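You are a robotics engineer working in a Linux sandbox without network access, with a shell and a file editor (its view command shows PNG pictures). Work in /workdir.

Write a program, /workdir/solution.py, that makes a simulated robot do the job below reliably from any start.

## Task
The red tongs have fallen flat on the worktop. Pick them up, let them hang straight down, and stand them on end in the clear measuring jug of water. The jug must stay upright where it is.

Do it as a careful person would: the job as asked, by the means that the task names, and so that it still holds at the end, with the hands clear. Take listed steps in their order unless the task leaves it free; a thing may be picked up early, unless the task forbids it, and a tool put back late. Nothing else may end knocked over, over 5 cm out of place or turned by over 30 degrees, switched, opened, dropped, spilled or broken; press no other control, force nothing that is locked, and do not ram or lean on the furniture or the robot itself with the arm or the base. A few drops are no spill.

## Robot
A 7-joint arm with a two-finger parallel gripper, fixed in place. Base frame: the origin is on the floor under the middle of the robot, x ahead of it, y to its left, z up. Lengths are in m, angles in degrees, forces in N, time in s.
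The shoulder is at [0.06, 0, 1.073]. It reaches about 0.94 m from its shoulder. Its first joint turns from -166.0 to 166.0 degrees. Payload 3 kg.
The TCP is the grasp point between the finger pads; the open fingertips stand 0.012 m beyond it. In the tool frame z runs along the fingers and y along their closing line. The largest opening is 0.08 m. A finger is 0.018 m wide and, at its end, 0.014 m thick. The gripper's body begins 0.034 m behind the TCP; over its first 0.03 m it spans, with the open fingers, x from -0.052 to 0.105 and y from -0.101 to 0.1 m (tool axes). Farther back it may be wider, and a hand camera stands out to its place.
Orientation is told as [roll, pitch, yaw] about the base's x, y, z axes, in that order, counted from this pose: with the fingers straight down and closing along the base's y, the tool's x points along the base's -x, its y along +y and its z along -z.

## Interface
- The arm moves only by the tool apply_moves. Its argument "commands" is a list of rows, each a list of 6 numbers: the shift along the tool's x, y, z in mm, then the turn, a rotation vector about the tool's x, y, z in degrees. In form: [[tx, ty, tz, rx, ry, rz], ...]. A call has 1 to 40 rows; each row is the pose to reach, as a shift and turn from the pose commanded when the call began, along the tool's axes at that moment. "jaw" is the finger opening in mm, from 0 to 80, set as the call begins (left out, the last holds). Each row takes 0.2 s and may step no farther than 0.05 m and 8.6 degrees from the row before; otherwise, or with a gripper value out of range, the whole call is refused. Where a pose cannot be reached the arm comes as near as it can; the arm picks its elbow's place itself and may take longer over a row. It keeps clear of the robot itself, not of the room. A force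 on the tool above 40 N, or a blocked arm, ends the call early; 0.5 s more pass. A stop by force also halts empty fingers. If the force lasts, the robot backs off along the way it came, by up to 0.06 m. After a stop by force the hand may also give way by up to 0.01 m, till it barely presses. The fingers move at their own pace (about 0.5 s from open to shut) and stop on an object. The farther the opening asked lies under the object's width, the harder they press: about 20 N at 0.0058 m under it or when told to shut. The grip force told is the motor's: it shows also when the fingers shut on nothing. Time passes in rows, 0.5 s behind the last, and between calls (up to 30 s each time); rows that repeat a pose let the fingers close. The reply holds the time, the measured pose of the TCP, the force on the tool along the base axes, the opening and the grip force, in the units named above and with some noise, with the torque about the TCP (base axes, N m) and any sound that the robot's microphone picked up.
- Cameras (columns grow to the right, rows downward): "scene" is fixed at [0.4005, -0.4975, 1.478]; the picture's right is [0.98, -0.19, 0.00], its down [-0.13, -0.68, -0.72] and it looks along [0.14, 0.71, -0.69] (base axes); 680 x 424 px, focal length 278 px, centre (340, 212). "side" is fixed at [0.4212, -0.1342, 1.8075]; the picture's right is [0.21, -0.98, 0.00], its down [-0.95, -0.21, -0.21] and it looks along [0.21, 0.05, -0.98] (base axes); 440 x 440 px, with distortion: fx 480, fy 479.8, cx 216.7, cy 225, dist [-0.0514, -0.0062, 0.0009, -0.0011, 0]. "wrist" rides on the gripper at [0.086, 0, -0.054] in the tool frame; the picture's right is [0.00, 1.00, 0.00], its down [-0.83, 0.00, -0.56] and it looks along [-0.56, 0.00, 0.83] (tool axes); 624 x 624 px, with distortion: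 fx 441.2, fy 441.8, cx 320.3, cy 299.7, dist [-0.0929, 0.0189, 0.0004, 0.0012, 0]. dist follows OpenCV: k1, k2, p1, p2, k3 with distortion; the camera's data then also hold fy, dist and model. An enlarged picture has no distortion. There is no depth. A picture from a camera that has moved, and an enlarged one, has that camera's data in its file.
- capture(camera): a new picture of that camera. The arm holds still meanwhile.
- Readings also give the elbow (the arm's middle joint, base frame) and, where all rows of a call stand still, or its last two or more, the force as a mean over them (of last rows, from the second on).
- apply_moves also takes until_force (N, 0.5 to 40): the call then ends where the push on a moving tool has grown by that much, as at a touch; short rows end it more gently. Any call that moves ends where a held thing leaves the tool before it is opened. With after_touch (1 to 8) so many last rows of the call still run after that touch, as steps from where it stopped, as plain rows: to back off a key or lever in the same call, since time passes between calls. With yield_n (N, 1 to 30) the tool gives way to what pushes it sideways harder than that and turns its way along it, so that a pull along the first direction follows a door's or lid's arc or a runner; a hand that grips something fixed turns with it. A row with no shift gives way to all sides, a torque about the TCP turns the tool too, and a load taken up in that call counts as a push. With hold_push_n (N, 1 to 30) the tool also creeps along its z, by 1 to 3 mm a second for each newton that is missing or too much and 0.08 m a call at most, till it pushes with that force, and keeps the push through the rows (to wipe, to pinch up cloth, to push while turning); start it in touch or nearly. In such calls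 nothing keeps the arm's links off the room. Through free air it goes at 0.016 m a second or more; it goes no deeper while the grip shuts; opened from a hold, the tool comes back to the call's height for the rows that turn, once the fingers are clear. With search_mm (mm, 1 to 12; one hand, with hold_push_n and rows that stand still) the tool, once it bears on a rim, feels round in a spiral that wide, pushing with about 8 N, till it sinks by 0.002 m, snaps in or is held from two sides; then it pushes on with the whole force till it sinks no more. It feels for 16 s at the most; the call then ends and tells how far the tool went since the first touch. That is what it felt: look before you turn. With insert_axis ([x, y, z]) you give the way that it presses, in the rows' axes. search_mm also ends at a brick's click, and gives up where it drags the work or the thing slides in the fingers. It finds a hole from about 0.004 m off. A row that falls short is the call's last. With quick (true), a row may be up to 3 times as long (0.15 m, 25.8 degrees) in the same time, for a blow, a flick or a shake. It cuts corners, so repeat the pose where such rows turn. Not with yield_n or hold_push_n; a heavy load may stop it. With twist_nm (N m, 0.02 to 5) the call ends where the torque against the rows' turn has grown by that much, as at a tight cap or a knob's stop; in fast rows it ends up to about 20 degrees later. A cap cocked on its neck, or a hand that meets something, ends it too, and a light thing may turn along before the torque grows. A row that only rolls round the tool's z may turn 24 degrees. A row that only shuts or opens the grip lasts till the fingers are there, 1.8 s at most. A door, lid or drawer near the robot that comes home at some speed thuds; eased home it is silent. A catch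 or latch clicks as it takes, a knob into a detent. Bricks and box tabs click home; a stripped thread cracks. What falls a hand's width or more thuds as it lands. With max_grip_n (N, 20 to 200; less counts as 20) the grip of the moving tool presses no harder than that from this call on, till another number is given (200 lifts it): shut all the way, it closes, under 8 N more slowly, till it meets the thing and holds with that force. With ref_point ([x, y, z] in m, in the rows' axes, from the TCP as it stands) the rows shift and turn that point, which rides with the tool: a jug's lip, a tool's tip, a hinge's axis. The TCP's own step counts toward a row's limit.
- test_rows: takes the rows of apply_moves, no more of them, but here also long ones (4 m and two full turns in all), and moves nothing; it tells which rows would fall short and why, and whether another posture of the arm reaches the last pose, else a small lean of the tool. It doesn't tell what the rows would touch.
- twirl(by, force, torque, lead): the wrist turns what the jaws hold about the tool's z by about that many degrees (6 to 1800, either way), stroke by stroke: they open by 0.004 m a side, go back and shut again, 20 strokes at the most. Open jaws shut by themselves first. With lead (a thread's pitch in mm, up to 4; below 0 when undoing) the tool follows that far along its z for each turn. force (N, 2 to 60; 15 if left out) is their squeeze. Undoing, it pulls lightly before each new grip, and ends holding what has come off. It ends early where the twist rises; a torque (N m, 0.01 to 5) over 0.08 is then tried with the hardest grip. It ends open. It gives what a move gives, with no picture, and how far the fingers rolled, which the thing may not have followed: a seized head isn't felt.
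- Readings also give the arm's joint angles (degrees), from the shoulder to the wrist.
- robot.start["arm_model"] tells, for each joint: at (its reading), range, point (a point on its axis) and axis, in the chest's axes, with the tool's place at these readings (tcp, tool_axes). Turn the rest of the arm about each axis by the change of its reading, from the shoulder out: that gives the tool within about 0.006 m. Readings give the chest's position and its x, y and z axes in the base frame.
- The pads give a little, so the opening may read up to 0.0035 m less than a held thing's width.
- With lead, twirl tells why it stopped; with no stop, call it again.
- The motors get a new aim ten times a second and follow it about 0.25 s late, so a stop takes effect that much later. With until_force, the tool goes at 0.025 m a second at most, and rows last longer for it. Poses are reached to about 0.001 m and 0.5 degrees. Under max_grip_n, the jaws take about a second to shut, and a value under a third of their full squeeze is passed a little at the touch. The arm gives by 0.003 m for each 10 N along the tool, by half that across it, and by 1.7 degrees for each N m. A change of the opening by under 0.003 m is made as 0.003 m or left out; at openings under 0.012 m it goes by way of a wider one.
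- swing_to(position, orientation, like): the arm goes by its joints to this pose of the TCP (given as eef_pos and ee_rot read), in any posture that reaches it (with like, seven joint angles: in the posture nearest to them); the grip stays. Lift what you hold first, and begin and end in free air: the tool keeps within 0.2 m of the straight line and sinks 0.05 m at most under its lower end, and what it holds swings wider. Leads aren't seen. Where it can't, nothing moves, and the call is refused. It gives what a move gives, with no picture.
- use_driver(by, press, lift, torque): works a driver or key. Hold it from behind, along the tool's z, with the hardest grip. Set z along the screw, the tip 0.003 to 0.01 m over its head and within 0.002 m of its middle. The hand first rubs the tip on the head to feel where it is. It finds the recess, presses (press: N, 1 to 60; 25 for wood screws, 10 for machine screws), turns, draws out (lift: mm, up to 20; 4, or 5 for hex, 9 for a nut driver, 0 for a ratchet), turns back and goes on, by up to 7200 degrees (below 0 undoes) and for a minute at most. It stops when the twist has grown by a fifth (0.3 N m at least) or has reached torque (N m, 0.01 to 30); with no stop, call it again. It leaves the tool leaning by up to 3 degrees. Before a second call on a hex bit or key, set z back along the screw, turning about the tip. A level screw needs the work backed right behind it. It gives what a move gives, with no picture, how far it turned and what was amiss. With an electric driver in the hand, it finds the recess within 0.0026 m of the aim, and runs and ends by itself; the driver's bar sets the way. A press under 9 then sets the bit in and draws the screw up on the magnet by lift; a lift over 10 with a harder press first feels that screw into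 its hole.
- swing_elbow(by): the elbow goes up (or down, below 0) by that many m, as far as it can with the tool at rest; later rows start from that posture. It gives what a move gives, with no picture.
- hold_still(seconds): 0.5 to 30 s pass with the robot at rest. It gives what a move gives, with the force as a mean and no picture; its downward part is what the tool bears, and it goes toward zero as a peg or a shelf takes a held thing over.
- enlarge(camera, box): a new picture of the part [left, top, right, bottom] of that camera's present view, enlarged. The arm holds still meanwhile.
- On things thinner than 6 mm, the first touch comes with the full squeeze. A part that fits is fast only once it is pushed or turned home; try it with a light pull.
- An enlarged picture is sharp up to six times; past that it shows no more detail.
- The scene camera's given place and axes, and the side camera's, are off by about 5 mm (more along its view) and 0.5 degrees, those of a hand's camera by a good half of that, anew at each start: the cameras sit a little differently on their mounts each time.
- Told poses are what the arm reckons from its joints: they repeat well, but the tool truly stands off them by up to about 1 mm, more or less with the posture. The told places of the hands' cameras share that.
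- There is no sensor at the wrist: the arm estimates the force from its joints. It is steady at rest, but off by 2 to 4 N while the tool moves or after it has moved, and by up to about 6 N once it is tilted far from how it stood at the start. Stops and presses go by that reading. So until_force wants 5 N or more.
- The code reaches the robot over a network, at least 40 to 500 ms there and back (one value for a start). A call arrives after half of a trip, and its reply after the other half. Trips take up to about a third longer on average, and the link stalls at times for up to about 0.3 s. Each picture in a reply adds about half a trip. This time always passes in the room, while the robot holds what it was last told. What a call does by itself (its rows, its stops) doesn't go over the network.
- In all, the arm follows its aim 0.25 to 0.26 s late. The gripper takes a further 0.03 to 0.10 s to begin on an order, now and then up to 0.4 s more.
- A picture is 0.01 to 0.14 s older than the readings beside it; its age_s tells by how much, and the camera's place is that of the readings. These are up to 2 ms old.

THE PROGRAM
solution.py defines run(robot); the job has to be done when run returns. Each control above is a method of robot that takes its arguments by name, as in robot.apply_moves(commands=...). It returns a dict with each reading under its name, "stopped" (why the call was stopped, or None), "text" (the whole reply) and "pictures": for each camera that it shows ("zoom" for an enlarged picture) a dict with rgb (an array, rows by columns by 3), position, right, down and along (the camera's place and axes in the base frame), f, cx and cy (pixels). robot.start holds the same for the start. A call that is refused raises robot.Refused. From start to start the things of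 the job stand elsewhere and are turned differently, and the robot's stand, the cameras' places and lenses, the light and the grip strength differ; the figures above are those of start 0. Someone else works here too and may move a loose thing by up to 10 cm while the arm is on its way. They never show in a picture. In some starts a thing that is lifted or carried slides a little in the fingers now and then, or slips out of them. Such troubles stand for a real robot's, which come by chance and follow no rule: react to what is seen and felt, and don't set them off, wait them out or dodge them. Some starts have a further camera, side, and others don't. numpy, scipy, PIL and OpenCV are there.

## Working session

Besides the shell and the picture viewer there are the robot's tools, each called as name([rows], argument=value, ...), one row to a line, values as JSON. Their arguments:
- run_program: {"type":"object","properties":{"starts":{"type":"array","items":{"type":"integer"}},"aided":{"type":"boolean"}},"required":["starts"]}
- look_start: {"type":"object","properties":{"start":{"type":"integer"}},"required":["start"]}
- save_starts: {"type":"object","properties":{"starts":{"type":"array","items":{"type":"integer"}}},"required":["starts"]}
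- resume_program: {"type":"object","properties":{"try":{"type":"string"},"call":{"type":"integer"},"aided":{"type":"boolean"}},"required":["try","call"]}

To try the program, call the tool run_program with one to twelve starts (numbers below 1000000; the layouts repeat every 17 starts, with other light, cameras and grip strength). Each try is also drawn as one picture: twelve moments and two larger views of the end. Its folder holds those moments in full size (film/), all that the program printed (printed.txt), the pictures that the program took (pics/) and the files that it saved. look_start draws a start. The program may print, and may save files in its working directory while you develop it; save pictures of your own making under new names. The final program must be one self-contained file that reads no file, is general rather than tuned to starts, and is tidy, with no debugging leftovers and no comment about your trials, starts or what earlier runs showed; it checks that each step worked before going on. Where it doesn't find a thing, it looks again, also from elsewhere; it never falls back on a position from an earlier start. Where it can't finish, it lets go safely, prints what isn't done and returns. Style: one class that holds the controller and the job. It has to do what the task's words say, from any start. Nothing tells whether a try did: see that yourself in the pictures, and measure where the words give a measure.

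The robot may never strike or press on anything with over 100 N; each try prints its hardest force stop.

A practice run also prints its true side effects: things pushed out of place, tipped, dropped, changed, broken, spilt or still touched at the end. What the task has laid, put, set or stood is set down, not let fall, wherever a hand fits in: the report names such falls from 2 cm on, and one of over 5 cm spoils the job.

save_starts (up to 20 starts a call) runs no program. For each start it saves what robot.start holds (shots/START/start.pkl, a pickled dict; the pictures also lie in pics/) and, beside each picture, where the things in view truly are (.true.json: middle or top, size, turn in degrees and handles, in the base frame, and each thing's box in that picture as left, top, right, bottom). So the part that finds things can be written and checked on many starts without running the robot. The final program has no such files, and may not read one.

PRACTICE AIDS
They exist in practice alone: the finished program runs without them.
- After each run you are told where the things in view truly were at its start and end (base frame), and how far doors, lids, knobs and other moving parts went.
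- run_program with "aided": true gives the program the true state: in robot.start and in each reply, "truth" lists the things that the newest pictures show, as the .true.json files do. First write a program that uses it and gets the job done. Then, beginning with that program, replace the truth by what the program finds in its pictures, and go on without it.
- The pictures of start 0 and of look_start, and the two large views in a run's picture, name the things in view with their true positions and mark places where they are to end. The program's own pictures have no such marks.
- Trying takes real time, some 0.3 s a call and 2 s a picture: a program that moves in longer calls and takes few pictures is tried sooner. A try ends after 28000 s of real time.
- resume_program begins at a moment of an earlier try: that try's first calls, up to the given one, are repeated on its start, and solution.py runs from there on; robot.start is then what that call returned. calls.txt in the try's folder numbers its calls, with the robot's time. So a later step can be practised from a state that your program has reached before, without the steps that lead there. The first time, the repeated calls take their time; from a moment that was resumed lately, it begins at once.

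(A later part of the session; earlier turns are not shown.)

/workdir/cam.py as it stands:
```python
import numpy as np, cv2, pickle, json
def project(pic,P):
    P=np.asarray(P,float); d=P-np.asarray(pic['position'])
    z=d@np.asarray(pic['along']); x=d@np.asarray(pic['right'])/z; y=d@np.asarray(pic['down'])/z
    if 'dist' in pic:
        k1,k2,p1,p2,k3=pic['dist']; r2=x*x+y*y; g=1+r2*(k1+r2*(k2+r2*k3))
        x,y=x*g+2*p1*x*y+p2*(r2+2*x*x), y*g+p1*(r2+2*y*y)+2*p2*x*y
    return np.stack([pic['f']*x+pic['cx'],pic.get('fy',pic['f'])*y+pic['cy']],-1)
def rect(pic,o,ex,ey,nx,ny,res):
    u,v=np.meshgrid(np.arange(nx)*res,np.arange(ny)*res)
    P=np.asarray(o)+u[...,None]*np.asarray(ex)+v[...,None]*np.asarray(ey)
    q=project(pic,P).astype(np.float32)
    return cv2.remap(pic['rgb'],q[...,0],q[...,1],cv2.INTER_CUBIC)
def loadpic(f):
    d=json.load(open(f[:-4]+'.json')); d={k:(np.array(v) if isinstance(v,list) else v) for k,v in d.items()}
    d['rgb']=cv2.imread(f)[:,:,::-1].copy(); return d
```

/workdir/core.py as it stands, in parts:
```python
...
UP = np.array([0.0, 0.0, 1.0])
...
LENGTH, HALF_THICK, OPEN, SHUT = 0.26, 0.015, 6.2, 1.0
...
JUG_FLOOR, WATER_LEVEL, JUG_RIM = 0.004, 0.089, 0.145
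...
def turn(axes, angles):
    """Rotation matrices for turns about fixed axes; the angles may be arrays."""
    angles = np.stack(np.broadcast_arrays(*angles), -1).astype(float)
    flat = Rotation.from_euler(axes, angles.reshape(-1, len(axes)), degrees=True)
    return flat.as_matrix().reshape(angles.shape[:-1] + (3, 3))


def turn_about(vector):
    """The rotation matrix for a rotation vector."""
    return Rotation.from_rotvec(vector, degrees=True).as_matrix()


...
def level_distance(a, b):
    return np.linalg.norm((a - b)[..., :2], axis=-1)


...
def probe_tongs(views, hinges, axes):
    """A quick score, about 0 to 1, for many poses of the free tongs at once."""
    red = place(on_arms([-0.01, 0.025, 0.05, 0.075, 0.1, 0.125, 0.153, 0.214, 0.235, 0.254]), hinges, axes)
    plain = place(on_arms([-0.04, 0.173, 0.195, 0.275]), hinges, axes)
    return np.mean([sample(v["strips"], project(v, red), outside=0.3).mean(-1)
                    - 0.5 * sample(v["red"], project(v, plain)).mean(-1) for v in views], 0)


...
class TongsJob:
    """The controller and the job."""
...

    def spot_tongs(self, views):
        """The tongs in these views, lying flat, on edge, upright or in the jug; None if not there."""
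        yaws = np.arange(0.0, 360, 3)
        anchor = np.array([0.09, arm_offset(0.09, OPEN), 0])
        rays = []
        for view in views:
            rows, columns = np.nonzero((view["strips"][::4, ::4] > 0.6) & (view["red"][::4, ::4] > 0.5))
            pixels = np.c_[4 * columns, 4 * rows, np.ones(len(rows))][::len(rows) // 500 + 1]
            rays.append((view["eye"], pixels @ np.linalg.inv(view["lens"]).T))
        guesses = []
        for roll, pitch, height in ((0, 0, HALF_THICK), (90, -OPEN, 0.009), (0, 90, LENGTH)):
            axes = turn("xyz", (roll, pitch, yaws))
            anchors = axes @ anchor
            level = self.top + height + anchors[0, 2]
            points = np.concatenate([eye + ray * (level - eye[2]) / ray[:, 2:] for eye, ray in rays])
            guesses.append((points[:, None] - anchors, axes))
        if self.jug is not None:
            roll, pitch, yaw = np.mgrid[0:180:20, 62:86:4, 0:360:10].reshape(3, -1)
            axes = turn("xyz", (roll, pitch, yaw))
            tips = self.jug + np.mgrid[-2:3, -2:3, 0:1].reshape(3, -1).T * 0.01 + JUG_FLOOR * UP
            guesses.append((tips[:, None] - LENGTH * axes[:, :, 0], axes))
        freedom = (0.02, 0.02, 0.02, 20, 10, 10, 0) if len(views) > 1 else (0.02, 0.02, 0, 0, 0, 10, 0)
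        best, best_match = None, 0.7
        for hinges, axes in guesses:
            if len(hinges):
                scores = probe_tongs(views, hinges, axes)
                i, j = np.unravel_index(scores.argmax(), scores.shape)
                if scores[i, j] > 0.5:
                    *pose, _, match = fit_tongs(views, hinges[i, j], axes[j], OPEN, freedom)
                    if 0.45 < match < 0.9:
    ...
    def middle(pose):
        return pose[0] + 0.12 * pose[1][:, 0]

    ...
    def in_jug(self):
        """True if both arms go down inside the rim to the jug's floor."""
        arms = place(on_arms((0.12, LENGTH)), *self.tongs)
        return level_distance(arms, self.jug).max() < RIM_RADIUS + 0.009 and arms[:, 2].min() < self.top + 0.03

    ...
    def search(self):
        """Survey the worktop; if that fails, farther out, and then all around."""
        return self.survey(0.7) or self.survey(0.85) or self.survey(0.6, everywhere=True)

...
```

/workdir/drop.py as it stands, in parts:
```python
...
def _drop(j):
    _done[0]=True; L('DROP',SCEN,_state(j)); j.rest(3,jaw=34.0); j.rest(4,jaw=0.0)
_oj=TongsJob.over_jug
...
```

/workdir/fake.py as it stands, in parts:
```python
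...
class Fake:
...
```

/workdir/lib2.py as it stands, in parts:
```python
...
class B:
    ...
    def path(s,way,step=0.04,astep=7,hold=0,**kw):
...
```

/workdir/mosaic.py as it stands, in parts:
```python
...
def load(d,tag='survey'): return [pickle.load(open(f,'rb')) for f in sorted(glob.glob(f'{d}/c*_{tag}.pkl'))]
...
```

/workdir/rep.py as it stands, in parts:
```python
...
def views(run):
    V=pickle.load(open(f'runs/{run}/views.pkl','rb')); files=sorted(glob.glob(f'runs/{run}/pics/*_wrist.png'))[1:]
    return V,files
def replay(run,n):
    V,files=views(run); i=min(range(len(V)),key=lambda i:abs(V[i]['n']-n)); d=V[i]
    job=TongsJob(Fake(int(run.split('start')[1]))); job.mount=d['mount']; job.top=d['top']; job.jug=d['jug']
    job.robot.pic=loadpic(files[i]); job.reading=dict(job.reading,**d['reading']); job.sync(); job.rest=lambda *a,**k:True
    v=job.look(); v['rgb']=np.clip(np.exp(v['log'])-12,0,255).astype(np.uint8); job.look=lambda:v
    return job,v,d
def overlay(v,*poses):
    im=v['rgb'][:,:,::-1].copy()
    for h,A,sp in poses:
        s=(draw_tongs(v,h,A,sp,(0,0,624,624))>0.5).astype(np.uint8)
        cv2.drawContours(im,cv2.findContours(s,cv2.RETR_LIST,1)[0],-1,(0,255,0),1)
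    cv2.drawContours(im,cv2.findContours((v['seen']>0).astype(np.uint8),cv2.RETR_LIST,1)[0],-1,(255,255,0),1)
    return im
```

View /workdir/runs/047_start119/film.png

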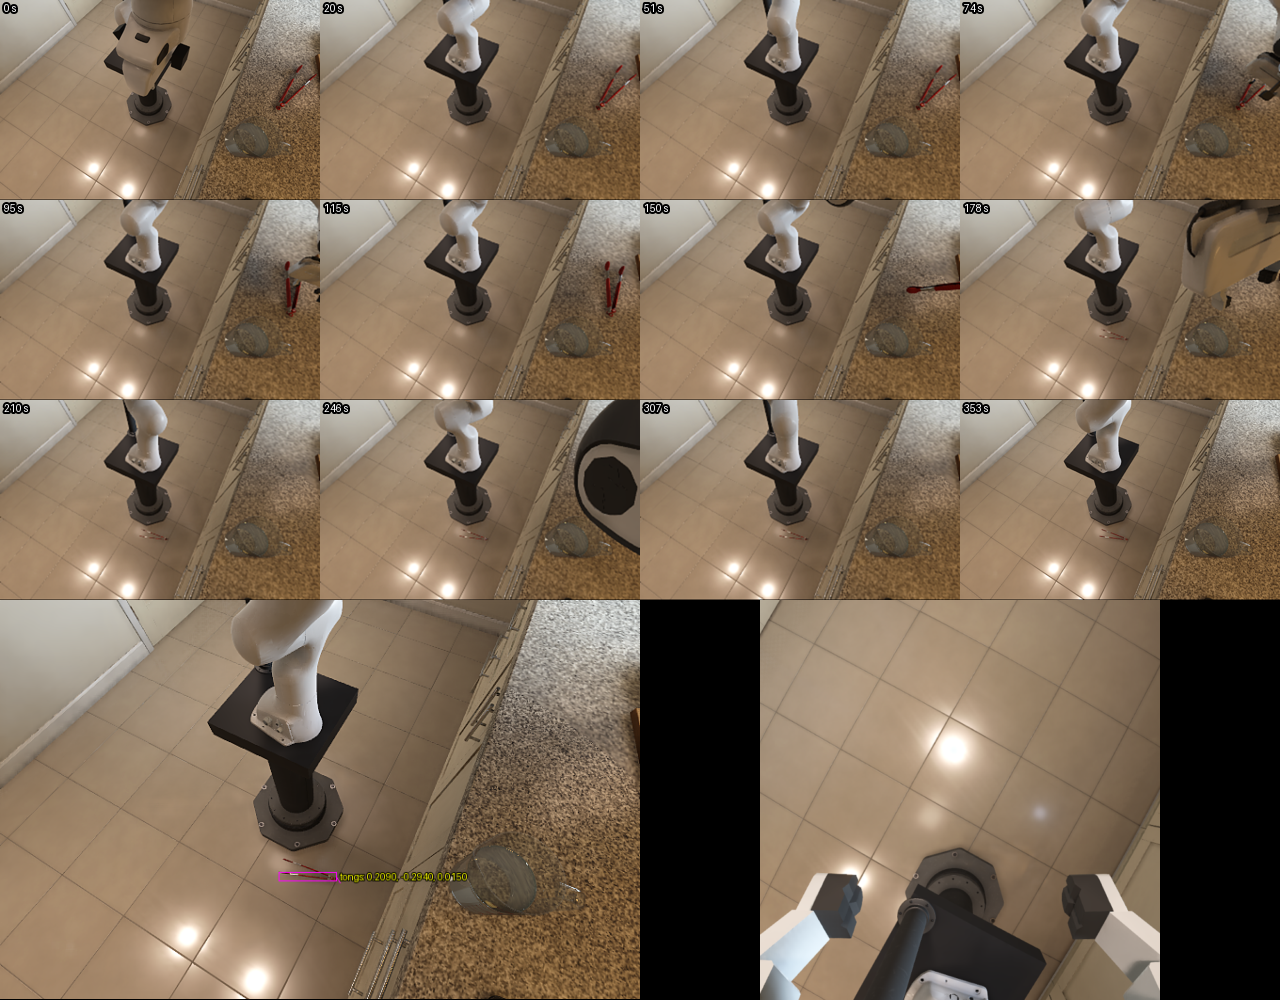

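```bash
cd /workdir; for n in 121 124; do grep -v "^ *fit\|jug?" runs/047_start$n/log.txt | grep -B4 -A4 "JUG" | cut -c1-230; echo; done; grep -v "^ *fit\|jug?" runs/047_start130/log.txt | grep -B4 -A6 "measure_grip False" | cut -c1-230
```

```text
  pinch #205 t320 o20.7 g12 p[0.627 -0.087 1.126] q[-16 127 -119 -73] T[0.675 -0.121 1.031] y-21 tl118 z0.903
  lift_clear True  #206 t322 o20.0 g10 p[0.626 -0.087 1.300] q[-26 129 -41 -154] T[0.643 -0.112 1.193] y-36 tl98 z1.056
  measure_grip True a43.8 s14.9 off5.8 y0.3 side-1.4 tips[0.676 -0.120 1.063] tilt12.8 #210 t326 o16.1 g21 p[0.626 -0.088 1.300] q[-26 129 -41 -154] T[0.644 -0.105 1.192] y-16 tl98 z1.056
take_upright True  #210 t326 o16.1 g21 p[0.626 -0.088 1.300] q[-26 129 -41 -154] T[0.644 -0.105 1.192] y-16 tl98 z1.056
    !!JUG moved [0.685, -0.15, 0.972] [0.676, -0.149, 0.972] 0
    measure_grip True a48.3 s29.3 off4.9 y0.7 side-0.5 tips[0.577 0.053 1.061] tilt41.7 #214 t334 o15.6 g20 p[0.724 0.023 1.237] q[-41 62 18 -176] T[0.662 0.036 1.160] y159 tl48 z1.049
  bring_near True  #214 t334 o15.6 g20 p[0.724 0.023 1.237] q[-41 62 18 -176] T[0.662 0.036 1.160] y159 tl48 z1.049
    measure_grip True a48.6 s29.3 off4.7 y0.9 side-0.3 tips[0.724 0.022 1.061] tilt0.4 #217 t338 o15.6 g20 p[0.719 0.023 1.292] q[-41 106 -11 -169] T[0.723 0.023 1.194] y88 tl90 z1.057
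  hang_straight True  #217 t338 o15.6 g20 p[0.719 0.023 1.292] q[-41 106 -11 -169] T[0.723 0.023 1.194] y88 tl90 z1.057

    measure_grip True a61.8 s15.2 off-2.5 y1.4 side-0.2 tips[0.348 0.590 0.929] tilt0.4 #110 t201 o15.7 g30 p[0.345 0.594 1.175] q[10 110 -5 -172] T[0.345 0.591 1.063] y154 tl90 z0.927
  hang_straight True  #110 t201 o15.7 g30 p[0.345 0.594 1.175] q[10 110 -5 -172] T[0.345 0.591 1.063] y154 tl90 z0.927
  carry_to True  #111 t205 o15.7 g30 p[0.426 0.572 1.319] q[8 82 -4 -174] T[0.424 0.569 1.207] y150 tl89 z1.07
  DROP out #111 t205 o15.7 g30 p[0.426 0.572 1.319] q[8 82 -4 -174] T[0.424 0.569 1.207] y150 tl89 z1.07
    !!JUG moved [0.493, 0.547, 0.972] [0.499, 0.548, 0.972] 0
  carry_to True  #114 t210 o14.6 g30 p[0.509 0.549 1.319] q[0 74 -3 -175] T[0.520 0.531 1.177] y-79 tl88 z1.042
    measure_grip True a60.6 s-16.3 off-1.0 y0.4 side2.0 tips[0.512 0.537 1.043] tilt2.6 #116 t211 o14.4 g31 p[0.508 0.550 1.319] q[0 74 -3 -175] T[0.519 0.532 1.177] y-82 tl88 z1.042
  over_jug True [0.515 0.546 0.899] #116 t211 o14.4 g31 p[0.508 0.550 1.319] q[0 74 -3 -175] T[0.519 0.532 1.177] y-82 tl88 z1.042
      measure_grip True a60.5 s-16.1 off-0.8 y0.3 side2.0 tips[0.514 0.546 1.019] tilt0.1 #119 t217 o14.4 g31 p[0.514 0.547 1.296] q[2 80 3 -182] T[0.523 0.537 1.153] y-136 tl89 z1.019

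  measure_grip True a61.6 s13.4 off-3.0 y0.8 side-0.5 tips[0.681 0.128 0.908] tilt28.4 #276 t499 o17.0 g19 p[0.743 0.026 1.124] q[5 78 -2 -119] T[0.709 0.073 1.026] y112 tl61 z0.9
raise_tongs True  #276 t499 o17.0 g19 p[0.743 0.026 1.124] q[5 78 -2 -119] T[0.709 0.073 1.026] y112 tl61 z0.9
    measure_grip True a61.8 s13.5 off-2.9 y0.9 side-0.5 tips[0.629 0.056 0.930] tilt28.2 #280 t506 o16.5 g18 p[0.746 0.032 1.147] q[11 73 -5 -164] T[0.690 0.041 1.048] y157 tl61 z0.922
  bring_near True  #280 t506 o16.5 g18 p[0.746 0.032 1.147] q[11 73 -5 -164] T[0.690 0.041 1.048] y157 tl61 z0.922
    measure_grip False a61.8 s13.5 off-2.9 y0.9 side-0.5 tips[0.746 0.031 0.930] tilt0.0 #283 t511 o14.6 g22 p[0.748 0.033 1.178] q[12 102 -5 -174] T[0.737 0.017 1.036] y-175 tl81 z0.9
  hang_straight False  #283 t511 o14.6 g22 p[0.748 0.033 1.178] q[12 102 -5 -174] T[0.737 0.017 1.036] y-175 tl81 z0.9
stand_in_jug False  #283 t511 o14.6 g22 p[0.748 0.033 1.178] q[12 102 -5 -174] T[0.737 0.017 1.036] y-175 tl81 z0.9
  !!STOP 284 apply_moves stopped in row 3: the force on the tool changed by as much as was asked; the commanded pos [0.749 0.031 1.178] F [1.5 0.3 2.3] o 0.0146 12
lay_down None  #284 t514 o14.6 g22 p[0.749 0.031 1.178] q[12 96 -6 -171] T[0.738 0.016 1.036] y-178 tl83 z0.9
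back_off None  #286 t517 o55.9 g0 p[0.722 0.032 1.242] q[12 94 -4 -172] T[0.877 -0.038 0.915] y-172 tl180 z0.9
find_tongs True h[1.0054 -0.0346 0.9157] e1[-0.99 -0.14 0.00] e3z1.00 yaw-171.8 #293 t525 o55.9 g0 p[0.664 -0.082 1.287] q[4 110 1 -181] T[0.877 -0.038 0.915] y-172 tl180 z0.9
```

```bash
cd /workdir; sed -i 's/j.rest(3,jaw=34.0); j.rest(4,jaw=0.0)/j.rest(5,jaw=40.0); j.rest(4,jaw=0.0)/' drop.py; (cat core.py debug.py; echo "SCENS=['out','out','rim']"; cat drop.py) > solution.py
```

```text
(no output)
```

run_program(starts=[131,132,133,134,135,136,137,138,139,140,141,142], aided=true)

```text
start 131: the program ran to its end; ended at 388 s after 222 calls; force stops 0; side effects: none; picture: runs/048_start131/film.png
truly, at the start (base frame, m): tongs middle [0.663, 0.109, 0.915], turned 117.0 degrees
truly, at the end (base frame, m): tongs middle [0.824, -0.189, 1.039], turned 81.0 degrees; measuring jug middle [0.802, -0.211, 0.972], turned -141.0 degrees
truly, parts that move: kitchen scale tare button slides from 0 (shut) to 2 (open) mm: -0 at the start, -0 to -0 on the way, -0 at the end; right middle cupboard door turns from 0 (shut) to 108 (open) degrees: 0 at the start, 0 to 0 on the way, 0 at the end; top pan unit pan drawer slides from 0 (shut) to 475 (open) mm: 0 at the start, 0 to 0 on the way, 0 at the end
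Done: the tongs stand in the jug.

start 132: the program ran to its end; ended at 322 s after 185 calls; force stops 0; side effects: none; picture: runs/048_start132/film.png
truly, at the start (base frame, m): tongs middle [0.635, 0.29, 0.913], turned -46.0 degrees; measuring jug middle [0.652, -0.216, 0.972], turned 103.0 degrees
truly, at the end (base frame, m): tongs middle [0.656, -0.242, 1.039], turned -104.0 degrees; measuring jug middle [0.651, -0.216, 0.972], turned 104.0 degrees
truly, parts that move: kitchen scale tare button slides from 0 (shut) to 2 (open) mm: -0 at the start, -0 to -0 on the way, -0 at the end; right middle cupboard door turns from 0 (shut) to 108 (open) degrees: 0 at the start, 0 to 0 on the way, 0 at the end; top pan unit pan drawer slides from 0 (shut) to 475 (open) mm: 0 at the start, 0 to 0 on the way, 0 at the end
Done: the tongs stand in the jug.

start 133: the program ran to its end; ended at 320 s after 179 calls; force stops 0; side effects: none; picture: runs/048_start133/film.png
truly, at the start (base frame, m): tongs middle [0.789, 0.249, 0.915], turned -62.0 degrees; measuring jug top [0.9, -0.147, 0.904], turned 16.0 degrees
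truly, at the end (base frame, m): tongs middle [0.904, -0.133, 1.039], turned 95.0 degrees; measuring jug middle [0.914, -0.143, 0.972], turned 15.0 degrees; pepper bowl middle [0.987, 0.092, 0.937], turned -90.0 degrees; stock cube middle [0.979, 0.156, 0.923], turned -90.0 degrees; oil bowl middle [1.067, 0.056, 0.937], turned -90.0 degrees
Done: the tongs stand in the jug.

start 134: the program ran to its end; ended at 380 s after 234 calls; force stops 0; side effects: none; picture: runs/048_start134/film.png
truly, at the start (base frame, m): tongs middle [0.704, 0.28, 0.915], turned -86.0 degrees
truly, at the end (base frame, m): tongs middle [0.591, -0.244, 1.027], turned 14.0 degrees; measuring jug middle [0.651, -0.274, 0.972], turned -16.0 degrees
truly, parts that move: kitchen scale tare button slides from 0 (shut) to 2 (open) mm: -0 at the start, -0 to -0 on the way, -0 at the end; dial turns from 0 (shut) to 355 (open) degrees: 0 at the start, 0 to 0 on the way, 0 at the end
Not done: I can't see the tongs or the jug.

start 135: the program ran to its end; ended at 256 s after 167 calls; force stops 0; side effects: none; picture: runs/048_start135/film.png
truly, at the start (base frame, m): tongs middle [0.621, 0.422, 0.915], turned -87.0 degrees; measuring jug middle [0.686, 0.149, 0.972], turned 75.0 degrees
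truly, at the end (base frame, m): tongs middle [0.677, 0.12, 1.039], turned -76.0 degrees; measuring jug middle [0.686, 0.15, 0.972], turned 75.0 degrees
truly, parts that move: kitchen scale tare button slides from 0 (shut) to 2 (open) mm: -0 at the start, -0 to -0 on the way, -0 at the end; left middle cupboard door turns from 0 (shut) to 108 (open) degrees: 0 at the start, 0 to 0 on the way, 0 at the end
Done: the tongs stand in the jug.

start 136: the program ran to its end; ended at 148 s after 95 calls; force stops 0; side effects: none; picture: runs/048_start136/film.png
truly, at the start (base frame, m): tongs middle [0.751, 0.059, 0.915], turned 71.0 degrees; measuring jug middle [0.632, -0.286, 0.972], turned 5.0 degrees
truly, at the end (base frame, m): tongs middle [0.635, -0.266, 1.039], turned -116.0 degrees; measuring jug middle [0.632, -0.286, 0.972], turned 6.0 degrees
truly, parts that move: kitchen scale tare button slides from 0 (shut) to 2 (open) mm: -0 at the start, -0 to -0 on the way, -0 at the end
Done: the tongs stand in the jug.

start 137: the program ran to its end; ended at 179 s after 118 calls; force stops 0; side effects: none; picture: runs/048_start137/film.png
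truly, at the start (base frame, m): tongs middle [0.158, 0.72, 0.915], turned -45.0 degrees; measuring jug middle [0.624, 0.483, 0.972], turned 26.0 degrees; pepper bowl middle [0.385, 0.727, 0.937], turned -45.0 degrees; stock cube middle [0.335, 0.767, 0.923], turned -45.0 degrees; oil bowl middle [0.467, 0.758, 0.937], turned -45.0 degrees; kitchen scale middle [0.679, 0.227, 0.909], turned -41.0 degrees
truly, at the end (base frame, m): tongs middle [0.615, 0.457, 1.039], turned -46.0 degrees; measuring jug middle [0.628, 0.481, 0.972], turned 24.0 degrees; pepper bowl middle [0.385, 0.727, 0.937], turned -45.0 degrees; oil bowl middle [0.467, 0.758, 0.937], turned -45.0 degrees
truly, parts that move: kitchen scale tare button slides from 0 (shut) to 2 (open) mm: -0 at the start, -0 to -0 on the way, -0 at the end; dial turns from 0 (shut) to 355 (open) degrees: 0 at the start, 0 to 0 on the way, 0 at the end
Done: the tongs stand in the jug.

start 138: the program ran to its end; ended at 258 s after 140 calls; force stops 0; side effects: none; picture: runs/048_start138/film.png
truly, at the start (base frame, m): tongs middle [0.642, 0.253, 0.915], turned -45.0 degrees; measuring jug middle [0.685, -0.151, 0.972], turned 154.0 degrees
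truly, at the end (base frame, m): tongs middle [0.697, -0.168, 1.039], turned -85.0 degrees; measuring jug middle [0.686, -0.149, 0.972], turned 154.0 degrees
truly, parts that move: kitchen scale tare button slides from 0 (shut) to 2 (open) mm: -0 at the start, -0 to -0 on the way, -0 at the end; right middle cupboard door turns from 0 (shut) to 108 (open) degrees: 0 at the start, 0 to 0 on the way, 0 at the end
Done: the tongs stand in the jug.

start 139: the program ran to its end; ended at 262 s after 172 calls; force stops 0; side effects: none; picture: runs/048_start139/film.png
truly, at the start (base frame, m): tongs middle [0.757, 0.138, 0.915], turned 91.0 degrees
truly, at the end (base frame, m): tongs middle [0.697, -0.152, 1.039], turned -90.0 degrees; measuring jug middle [0.699, -0.15, 0.972], turned -125.0 degrees
truly, parts that move: kitchen scale tare button slides from 0 (shut) to 2 (open) mm: -0 at the start, -0 to -0 on the way, -0 at the end
Done: the tongs stand in the jug.

start 140: the program ran to its end; ended at 421 s after 278 calls; force stops 0; side effects: none; picture: runs/048_start140/film.png
truly, at the start (base frame, m): tongs middle [0.686, 0.157, 0.915], turned -146.0 degrees
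truly, at the end (base frame, m): tongs middle [0.756, -0.178, 1.039], turned -83.0 degrees; measuring jug middle [0.766, -0.178, 0.972], turned -112.0 degrees
truly, parts that move: kitchen scale tare button slides from 0 (shut) to 2 (open) mm: -0 at the start, -0 to -0 on the way, -0 at the end
Done: the tongs stand in the jug.

start 141: the program ran to its end; ended at 767 s after 420 calls; force stops 0; side effects: none; picture: runs/048_start141/film.png
truly, at the start (base frame, m): tongs middle [0.023, 0.67, 0.915], turned -33.0 degrees; measuring jug top [0.507, 0.546, 0.904], turned 175.0 degrees
truly, at the end (base frame, m): tongs middle [0.514, 0.53, 1.039], turned -24.0 degrees; measuring jug middle [0.494, 0.548, 0.972], turned 174.0 degrees; pepper bowl middle [0.314, 0.798, 0.937], turned -45.0 degrees
truly, parts that move: kitchen scale tare button slides from 0 (shut) to 2 (open) mm: -0 at the start, -0 to -0 on the way, -0 at the end; dial turns from 0 (shut) to 355 (open) degrees: 0 at the start, 0 to 0 on the way, 0 at the end
Done: the tongs stand in the jug.

start 142: the program ran to its end; ended at 262 s after 166 calls; force stops 0; side effects: none; picture: runs/048_start142/film.png
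truly, at the start (base frame, m): tongs middle [0.726, 0.074, 0.915], turned -156.0 degrees; measuring jug top [0.745, -0.235, 0.904], turned -162.0 degrees
truly, at the end (base frame, m): tongs middle [0.703, -0.229, 1.035], turned -26.0 degrees; measuring jug middle [0.731, -0.239, 0.972], turned -162.0 degrees
truly, parts that move: kitchen scale tare button slides from 0 (shut) to 2 (open) mm: -0 at the start, -0 to -0 on the way, -0 at the end
Done: the tongs stand in the jug.
```

```bash
cd /workdir; cp core_v4.py solution.py; grep -H SCEN runs/048*/log.txt | cut -c6- | tr '\n' ' '; echo; python sm.py 048; grep -A60 DROP runs/048_start134/log.txt | cut -c1-230 | head -60
```

```text
048_start131/log.txt:SCEN out 048_start132/log.txt:SCEN out 048_start133/log.txt:SCEN out 048_start134/log.txt:SCEN out 048_start135/log.txt:SCEN rim 048_start136/log.txt:SCEN rim 048_start137/log.txt:SCEN out 048_start138/log.txt:SCEN rim 048_start139/log.txt:SCEN out 048_start140/log.txt:SCEN rim 048_start141/log.txt:SCEN out 048_start142/log.txt:SCEN out 
131 surveyT shift#47 raiseT#76 measureF#89 over_juF#89 measureF#92 over_juF#92 measureF#95 over_juF#95 measureF#98 over_juF#98 measureF#101 over_juF#101 measureF#104 over_juF#104 measureF#107 over_juF#107 measureF#110 over_juF#110 measureF#113 over_juF#113 measureF#116 over_juF#116 measureF#119 over_juF#119 standF#119 !!STOP120(force) lay_d#120 toppl#137 shift#163 raiseT#192 standT#209 | hang ['0.0', '0.2'] tl 0 seen 0
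132 surveyT shift#49 reach_dF#67 raiseF#67 raiseT#96 over_juF#109 over_juF#112 over_juF#115 standT#125 take_T#155 standT#172 | hang ['0.0', '0.3'] tl 0 seen 0
133 surveyT shift#54 raiseT#83 standF#93 shift#120 raiseT#149 standT#166 | hang ['0.2', '0.2'] tl 0 seen 0
134 surveyT reach_dF#45 shift#45 shift#73 raiseT#102 !!JUG standF#112 find_toF#120 find_toF#156 surveyF surveyF !!SHORT223 find_toF#234 surveyF | hang ['0.4'] tl 29 seen None
135 surveyT reach_dF#45 shift#45 shift#74 raiseT#103 standF#113 take_T#137 standT#154 | hang ['0.1', '1.5'] tl 0 seen 0
136 surveyT shift#47 raiseT#77 standF#87 | hang ['0.2'] tl 0 seen 6
137 surveyT shift#49 raiseT#78 !!JUG over_juF#91 over_juF#94 standT#104 | hang ['0.3'] tl 0 seen 0
138 surveyT shift#47 raiseT#76 standF#86 take_T#110 standT#127 | hang ['0.2', '0.3'] tl 0 seen 0
139 surveyT shift#47 raiseT#76 !!STOP87(left) carry_tF#87 standF#87 find_toF#95 surveyT take_T#140 standT#159 | hang ['0.1', '0.0'] tl 0 seen 0
140 surveyT shift#48 raiseT#78 !!STOP80(left) bring_nF#80 standF#80 shift#107 !!STOP132(left) raiseF#132 !!STOP158(left) raiseF#158 !!STOP184(left) raiseF#184 raiseT#214 standF#224 take_T#248 standT#265 | hang ['0.5', '0.5'] tl 0 seen 0
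141 !!SHORT2 surveyT reach_dF#39 shift#39 shift#67 raiseT#96 !!STOP98(left) bring_nF#98 standF#98 shift#126 raiseT#155 !!STOP157(left) bring_nF#157 standF#157 shift#186 raiseT#215 !!STOP217(left) bring_nF#217 standF#217 shift#246 !!STOP271(left) raiseF#271 !!STOP297(left) raiseF#297 raiseT#327 !!STOP328(left) bring_nF#328 standF#328 shift#356 raiseT#386 standT#406 | hang ['0.2'] tl 0 seen 0
142 surveyT shift#47 !!STOP72(left) raiseF#72 raiseT#102 standF#112 take_T#136 standT#153 | hang ['0.1', '0.3'] tl 21 seen 22
  DROP out #110 t193 o15.6 g40 p[0.681 -0.196 1.323] q[-5 92 -2 -176] T[0.677 -0.195 1.208] y73 tl90 z1.072
  !!JUG moved [0.653, -0.275, 0.972] [0.651, -0.274, 0.972] 0
stand_in_jug False  #112 t197 o0.0 g31 p[0.680 -0.196 1.323] q[-6 92 -2 -176] T[0.591 -0.244 1.027] y14 tl119 z0.901
back_off None  #113 t198 o0.0 g31 p[0.648 -0.183 1.384] q[-5 87 -3 -176] T[0.591 -0.244 1.027] y14 tl119 z0.901
  jug? [0.638 -0.272] 0.49
  jug? [0.640 -0.270] 0.68
  fit 0.33 sp6.2 e1z0.03 e3z-0.06
  fit 0.41 sp6.2 e1z-0.99 e3z-0.09
  fit 0.41 sp6.2 e1z-0.94 e3z0.27
find_tongs False None #120 t206 o56.3 g0 p[0.569 -0.256 1.289] q[-13 117 -6 -176] T[0.591 -0.244 1.027] y14 tl119 z0.901
  jug? [0.638 -0.270] 0.71
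  fit 0.60 sp6.2 e1z0.00 e3z1.00
  fit 0.59 sp6.2 e1z0.00 e3z1.00
  fit 0.52 sp6.2 e1z-0.13 e3z0.00
  fit 0.52 sp6.2 e1z-0.16 e3z0.00
  fit 0.46 sp6.2 e1z-1.00 e3z0.00
  fit 0.44 sp6.2 e1z-1.00 e3z0.00
  fit 0.46 sp6.2 e1z-0.94 e3z-0.06
  fit 0.46 sp6.2 e1z-0.95 e3z-0.06
  fit 0.37 sp6.2 e1z0.00 e3z1.00
  fit 0.73 sp6.2 e1z-0.26 e3z0.00
  fit 0.74 sp6.2 e1z-0.30 e3z0.00
  fit 0.65 sp6.2 e1z-0.99 e3z0.00
  fit 0.64 sp6.2 e1z-0.98 e3z0.00
  fit 0.55 sp6.2 e1z0.00 e3z1.00
  fit 0.56 sp6.2 e1z0.00 e3z1.00
  fit 0.63 sp6.2 e1z0.02 e3z0.00
  fit 0.64 sp6.2 e1z-0.08 e3z0.00
    jug? [0.448 -0.460] -0.0
    jug? [0.762 -0.112] 0.09
    fit 0.55 sp6.2 e1z0.03 e3z0.70
    fit 0.61 sp6.2 e1z0.13 e3z0.52
    fit 0.62 sp6.2 e1z0.17 e3z0.13
    fit 0.62 sp6.2 e1z0.17 e3z0.13
  find_tongs False None #156 t256 o80.0 g0 p[0.813 0.101 1.288] q[16 73 -7 -176] T[0.591 -0.244 1.027] y14 tl119 z0.901
survey False top0.899666758312129 jug[ 0.63822166 -0.27022328  0.89966676] #156 t256 o80.0 g0 p[0.813 0.101 1.288] q[16 73 -7 -176] T[0.591 -0.244 1.027] y14 tl119 z0.901
  jug? [0.630 -0.268] 0.46
  jug? [0.638 -0.270] 0.72
  fit 0.59 sp6.2 e1z0.00 e3z1.00
  fit 0.59 sp6.2 e1z0.00 e3z1.00
  fit 0.66 sp6.2 e1z0.11 e3z0.00
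  fit 0.65 sp6.2 e1z0.16 e3z0.00
  fit 0.54 sp6.2 e1z-1.00 e3z0.00
  fit 0.56 sp6.2 e1z-1.00 e3z0.00
  fit 0.56 sp6.2 e1z-0.98 e3z-0.07
  fit 0.59 sp6.2 e1z-0.99 e3z-0.07
  fit 0.38 sp6.2 e1z0.00 e3z1.00
  fit 0.61 sp6.2 e1z-0.42 e3z0.00
  fit 0.61 sp6.2 e1z-0.48 e3z0.00
  fit 0.51 sp6.2 e1z-1.00 e3z0.00
  fit 0.50 sp6.2 e1z-0.99 e3z0.00
  fit 0.40 sp6.2 e1z0.00 e3z1.00
  fit 0.63 sp6.2 e1z0.12 e3z0.00
  fit 0.63 sp6.2 e1z0.13 e3z0.00
  fit 0.56 sp6.2 e1z-1.00 e3z0.00
  fit 0.56 sp6.2 e1z-1.00 e3z0.00
survey False top0.9000563671466358 jug[ 0.63844219 -0.26955131  0.90005637] #189 t311 o80.0 g0 p[0.585 -0.247 1.288] q[-15 115 -6 -176] T[0.591 -0.244 1.027] y14 tl119 z0.901
  !!SHORT [-0.288 0.387 1.288] #223 t357 o80.0 g0 p[-0.186 0.445 1.290] q[-31 125 -26 -162] T[0.591 -0.244 1.027] y14 tl119 z0.901 [158.5, -33.0, -31.0, 125.4, -26.5, 51.3, -161.6] ["out of reach, approached as far as the arm can:
  jug? [0.640 -0.268] 0.46
  jug? [0.638 -0.271] 0.68
```

View /workdir/runs/048_start134/film.png

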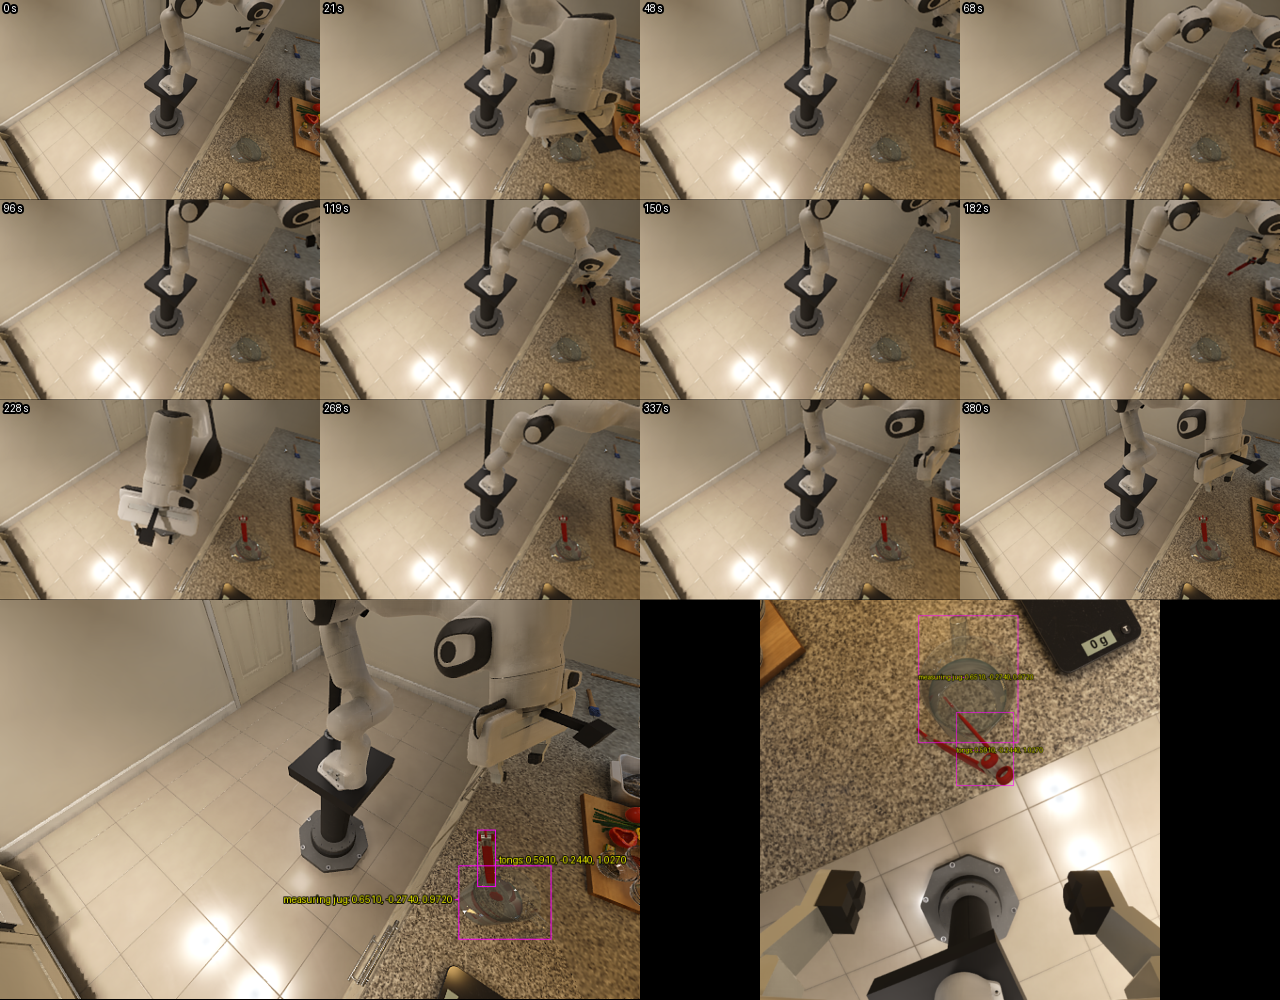

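```bash
cd /workdir; cat rep.py; echo ----; cat fake.py; ls runs/048_start134 runs/048_start134/pics | head -30; ls runs/048_start134/pics | wc -l; du -sh runs
```

```text
import pickle,glob,numpy as np,cv2
from cam import loadpic
from fake import *
def views(run):
    V=pickle.load(open(f'runs/{run}/views.pkl','rb')); files=sorted(glob.glob(f'runs/{run}/pics/*_wrist.png'))[1:]
    return V,files
def replay(run,n):
    V,files=views(run); i=min(range(len(V)),key=lambda i:abs(V[i]['n']-n)); d=V[i]
    job=TongsJob(Fake(int(run.split('start')[1]))); job.mount=d['mount']; job.top=d['top']; job.jug=d['jug']
    job.robot.pic=loadpic(files[i]); job.reading=dict(job.reading,**d['reading']); job.sync(); job.rest=lambda *a,**k:True
    v=job.look(); v['rgb']=np.clip(np.exp(v['log'])-12,0,255).astype(np.uint8); job.look=lambda:v
    return job,v,d
def overlay(v,*poses):
    im=v['rgb'][:,:,::-1].copy()
    for h,A,sp in poses:
        s=(draw_tongs(v,h,A,sp,(0,0,624,624))>0.5).astype(np.uint8)
        cv2.drawContours(im,cv2.findContours(s,cv2.RETR_LIST,1)[0],-1,(0,255,0),1)
    cv2.drawContours(im,cv2.findContours((v['seen']>0).astype(np.uint8),cv2.RETR_LIST,1)[0],-1,(255,255,0),1)
    return im
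----
import numpy as np, pickle
import core
from core import *
from scipy.spatial.transform import Rotation
class Fake:
    def __init__(s,n): s.start=pickle.load(open(f'shots/{n%17}/start.pkl','rb'))
    def capture(s,camera): return {'pictures':{'wrist':s.pic}}
def mkview(job,c):
    job.robot.pic=c['pic']; job.reading=dict(job.reading,eef_pos=c['p'],ee_rot=Rotation.from_matrix(c['R']@FINGERS_DOWN).as_euler('xyz',degrees=True),opening=c['opening'])
    job.rest=lambda *a,**k:True
    return core.TongsJob.look(job)
runs/048_start134:
calls.txt
film
film.png
log.txt
pics
printed.txt
solution.py
views.pkl

runs/048_start134/pics:
000_scene.json
000_scene.png
000_side.json
000_side.png
000_wrist.json
000_wrist.png
007_wrist.json
007_wrist.png
010_wrist.json
010_wrist.png
015_wrist.json
015_wrist.png
019_wrist.json
019_wrist.png
023_wrist.json
023_wrist.png
031_wrist.json
031_wrist.png
035_wrist.json
116
6.3G	runs
```

```bash
cd /workdir; cat > t16.py <<'E'
# collect look_around pairs where the tongs are not flat
import pickle,glob,re,os
out=[]
for d in sorted(glob.glob('runs/0*_start*')):
    if not os.path.exists(d+'/views.pkl') or not os.path.exists(d+'/log.txt') or int(d[5:8])<20: continue
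    V=pickle.load(open(d+'/views.pkl','rb')); ns=[v['n'] for v in V]
    files=sorted(glob.glob(d+'/pics/*_wrist.png'))[1:]
    if len(files)!=len(V): continue
    for l in open(d+'/log.txt'):
        if l.strip().startswith('find_tongs'):
            m=re.search(r'#(\d+)',l); t=re.search(r' tl(\d+) z([\d.-]+)',l)
            if not t: continue
            tl=int(t.group(1)); n=int(m.group(1))
            if 15<tl<165 and float(t.group(2))>0.85 and n in ns and V[ns.index(n)]['jug'] is not None:
                i=ns.index(n); out.append((d[5:],V[i-1]['n'],n,tl,l.split()[1]))
pickle.dump(out,open('pairs.pkl','wb')); print(len(out))
from collections import Counter
print(Counter((abs(o[3]-90)//5*5,o[4]) for o in out))
E
python t16.py
```

```text
248
Counter({(0, 'True'): 193, (25, 'True'): 34, (0, 'False'): 7, (20, 'True'): 6, (5, 'True'): 3, (25, 'False'): 3, (65, 'False'): 1, (20, 'False'): 1})
```

```bash
cd /workdir; cat > t17.py <<'E'
import sys,pickle,time
from rep import *
import core
P=pickle.load(open('pairs.pkl','rb'))
P=[p for i,p in enumerate(P) if abs(p[3]-90)>4 or p[4]=='False' or i%8==0]
if not os.path.exists('pairviews.pkl') if (os:=__import__('os')) else 0:
    D=[]
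    for run,a,b,tl,ok in P:
        j,va,d=replay(run,a); j,vb,d=replay(run,b)
        keep=lambda v:{k:(np.float16(v[k]) if k in('red','strips','seen') else v[k]) for k in('eye','lens','tool','red','strips','seen')}
        D.append((run,b,tl,ok,j.top,j.jug,[keep(va),keep(vb)],d['truth'].get('tongs')))
    pickle.dump(D,open('pairviews.pkl','wb'))
D=pickle.load(open('pairviews.pkl','rb'))
job=TongsJob(Fake(0)); fits=[]
_fit=core.fit_tongs
def ft(*a):
    r=_fit(*a); fits.append(r[3]); return r
core.fit_tongs=ft
res=[]
for run,b,tl,ok,top,jug,V,t in D[int(sys.argv[1])::2]:
    V=[{k:(np.float32(x) if k in('red','strips','seen') else x) for k,x in v.items()} for v in V]
    job.top,job.jug=top,jug; fits.clear(); t0=time.time(); p=job.spot_tongs(V); dt=time.time()-t0
    if p is None: print(run,b,tl,ok,'NONE',f'{max(fits,default=0):.2f} dj {level_distance(np.array(t["centre"]),jug):.2f}'); res.append(0); continue
    job.tongs=p; e=np.linalg.norm(job.middle(p)-t['centre']); lean=np.degrees(np.arccos(-p[1][2,0]))
    res.append(max(fits))
    if max(fits)<0.88 or e>0.03 or ok=='False' or abs(lean-abs(tl-90))>7: print(run,b,tl,ok,f'{max(fits):.2f} err {e:.3f} lean {lean:.0f} in {job.in_jug()} dj {level_distance(np.array(t["centre"]),jug):.2f} {dt:.1f}s')
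print(len(res),np.mean(res),np.sum(np.array(res)==0))
E
time python t17.py 0; python t17.py 1
```

```text
028_start147 154 90 True 0.97 err 0.012 lean 96 in False dj 0.39 2.0s
028_start147 446 90 True 0.97 err 0.012 lean 97 in False dj 0.39 2.0s
032_start159 210 89 False NONE 0.66 dj 0.07
032_start159 247 89 False NONE 0.68 dj 0.08
032_start159 285 89 False NONE 0.67 dj 0.08
032_start159 339 89 False NONE 0.69 dj 0.07
032_start162 115 99 True 0.92 err 0.015 lean 18 in True dj 0.04 1.3s
033_start173 102 22 False NONE 0.00 dj 0.10
033_start175 114 82 True 0.73 err 0.016 lean 17 in False dj 0.06 1.0s
034_start191 150 91 True 0.94 err 0.014 lean 96 in False dj 0.07 1.3s
034_start191 406 93 True 0.94 err 0.013 lean 97 in False dj 0.07 1.5s
040_start240 113 90 True 0.84 err 0.013 lean 18 in False dj 0.06 2.3s
048_start134 120 119 False NONE 0.43 dj 0.06
048_start134 234 119 False 0.93 err 0.014 lean 28 in False dj 0.05 1.3s
048_start139 123 112 True 0.95 err 0.015 lean 30 in False dj 0.05 0.8s
40 0.7925689101219178 6
028_start147 300 90 True 0.97 err 0.011 lean 97 in False dj 0.39 2.1s
028_start147 593 90 True 0.97 err 0.011 lean 97 in False dj 0.39 2.2s
032_start158 208 87 True 0.73 err 0.030 lean 16 in False dj 0.06 2.4s
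032_start159 240 89 False 0.72 err 0.011 lean 44 in False dj 0.07 1.9s
032_start159 253 89 False NONE 0.66 dj 0.07
032_start159 333 89 False NONE 0.00 dj 0.07
033_start171 96 70 True 0.93 err 0.016 lean 30 in False dj 0.05 1.7s
034_start191 278 92 True 0.94 err 0.014 lean 97 in False dj 0.07 1.5s
034_start191 534 93 True 0.94 err 0.013 lean 97 in False dj 0.07 1.4s
047_start121 156 119 True 0.71 err 0.014 lean 26 in False dj 0.04 1.3s
047_start121 193 118 True 0.73 err 0.014 lean 27 in False dj 0.04 1.4s
048_start134 156 119 False NONE 0.63 dj 0.05
048_start139 95 112 False NONE 0.65 dj 0.05
048_start140 232 81 True 0.94 err 0.017 lean 25 in False dj 0.07 0.9s
39 0.8210913340250651 4
real	1m9.071s
user	1m16.239s
sys	0m1.370s
```

```bash
cd /workdir; cp core.py core_try.py; python - <<'E'
s=open('core.py').read()
old=s[s.index("        if self.jug is not None:\n            roll, pitch, yaw = np.mgrid[0:180:20"):s.index("        freedom = (0.02, 0.02, 0.02, 20, 10, 10, 0) if")]
new="""        if self.jug is not None:
            guesses.append(self.guess_at_jug(views))
"""
s=s.replace(old,new)
new2='''    def guess_at_jug(self, views):
        """Likely poses of tongs that stand in the jug or lean on it, from a search that narrows."""
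        scatter = np.random.default_rng(0)
        tips = scatter.normal(size=(30000, 3)) * (0.04, 0.04, 0) + self.jug + JUG_FLOOR * UP
        axes = turn("xyz", scatter.uniform((0, 45, 0), (180, 90, 360), (len(tips), 3)).T)
        for spread in (1.0, 0.8, 0.6, 0.4, 0.3, 0.2):
            best = np.repeat(np.argsort(-probe_tongs(views, tips - LENGTH * axes[:, :, 0], axes))[:200], 40)
            tips = tips[best] + spread * scatter.normal(size=(len(best), 3)) * (0.012, 0.012, 0)
            axes = axes[best] @ turn_about(spread * scatter.normal(size=(len(best), 3)) * (15, 3, 3))
        return (tips - LENGTH * axes[:, :, 0])[None], axes

    def spot_tongs(self, views):
'''
s=s.replace("    def spot_tongs(self, views):\n",new2)
open('core.py','w').write(s)
E
(python t17.py 0 > /tmp/a.txt & python t17.py 1 > /tmp/b.txt; wait); cat /tmp/a.txt /tmp/b.txt
```

```text
021_start134 133 116 True NONE 0.66 dj 0.05
028_start147 154 90 True 0.97 err 0.012 lean 96 in False dj 0.39 2.6s
028_start147 446 90 True 0.97 err 0.012 lean 97 in False dj 0.39 2.8s
032_start159 210 89 False NONE 0.63 dj 0.07
032_start159 247 89 False NONE 0.70 dj 0.08
032_start159 285 89 False NONE 0.69 dj 0.08
032_start159 339 89 False NONE 0.68 dj 0.07
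032_start162 115 99 True 0.92 err 0.015 lean 18 in True dj 0.04 1.5s
033_start173 102 22 False NONE 0.00 dj 0.10
033_start175 114 82 True 0.85 err 0.021 lean 22 in False dj 0.06 1.2s
034_start191 150 91 True 0.94 err 0.014 lean 96 in False dj 0.07 2.5s
034_start191 406 93 True 0.94 err 0.013 lean 97 in False dj 0.07 2.6s
038_start215 128 114 True NONE 0.67 dj 0.04
040_start240 113 90 True 0.77 err 0.031 lean 7 in False dj 0.06 2.8s
040_start246 331 119 True NONE 0.50 dj 0.04
048_start134 120 119 False 0.96 err 0.015 lean 30 in False dj 0.06 1.9s
048_start134 234 119 False 0.96 err 0.015 lean 30 in False dj 0.05 1.4s
048_start139 123 112 True NONE 0.50 dj 0.05
048_start142 166 111 True NONE 0.61 dj 0.04
40 0.6990289822220802 10
028_start147 300 90 True 0.97 err 0.011 lean 97 in False dj 0.39 3.5s
028_start147 593 90 True 0.97 err 0.011 lean 97 in False dj 0.39 3.0s
032_start158 208 87 True 0.77 err 0.028 lean 19 in False dj 0.06 2.6s
032_start159 240 89 False 0.74 err 0.004 lean 50 in False dj 0.07 2.1s
032_start159 253 89 False 0.80 err 0.173 lean 34 in False dj 0.07 2.5s
032_start159 333 89 False NONE 0.58 dj 0.07
033_start171 96 70 True 0.93 err 0.016 lean 30 in False dj 0.05 1.8s
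034_start191 278 92 True 0.94 err 0.014 lean 97 in False dj 0.07 2.8s
034_start191 534 93 True 0.94 err 0.013 lean 97 in False dj 0.07 2.7s
040_start246 162 119 True NONE 0.50 dj 0.04
040_start246 214 119 True NONE 0.51 dj 0.04
040_start246 266 119 True NONE 0.51 dj 0.04
040_start246 292 119 True NONE 0.51 dj 0.04
040_start246 344 119 True NONE 0.50 dj 0.04
040_start246 370 119 True NONE 0.47 dj 0.04
047_start121 193 118 True NONE 0.58 dj 0.04
048_start134 156 119 False NONE 0.63 dj 0.05
048_start139 95 112 False 0.95 err 0.015 lean 31 in False dj 0.05 1.3s
048_start140 232 81 True 0.94 err 0.017 lean 25 in False dj 0.07 1.4s
39 0.7060766143676562 9
```

```bash
cd /workdir; cat > t18.py <<'E'
import pickle,sys
from rep import *
D=pickle.load(open('pairviews.pkl','rb')); job=TongsJob(Fake(0)); ims=[]
for key in [('040_start246',162),('032_start159',210),('040_start240',113),('048_start142',166)]:
    run,b,tl,ok,top,jug,V,t=[d for d in D if d[:2]==key][0]
    V=[{k:(np.float32(x) if k in('red','strips','seen') else x) for k,x in v.items()} for v in V]
    job.top,job.jug=top,jug; H,A=job.guess_at_jug(V); s=probe_tongs(V,H,A)[0]; i=s.argmax(); print(key,s[i],t['centre'],jug)
    row=[]
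    for v in V:
        v['rgb']=np.uint8(np.dstack([v['red'],v['strips'],v['strips']])*255); row.append(cv2.resize(overlay(v,(H[0,i],A[i],OPEN)),(400,400)))
    ims.append(np.vstack(row))
cv2.imwrite('v/a.png',np.hstack(ims))
E
python t18.py
```

```text
('040_start246', 162) 0.78823876 [0.854, -0.286, 1.028] [ 0.89067512 -0.26962074  0.90094184]
('032_start159', 210) 0.61739457 [0.698, -0.177, 1.061] [ 0.74567396 -0.23418548  0.90084596]
('040_start240', 113) 0.816686 [0.71, -0.099, 1.043] [ 0.69786132 -0.15779239  0.89989938]
('048_start142', 166) 0.75322556 [0.703, -0.229, 1.035] [ 0.74337737 -0.23434404  0.90032109]
```

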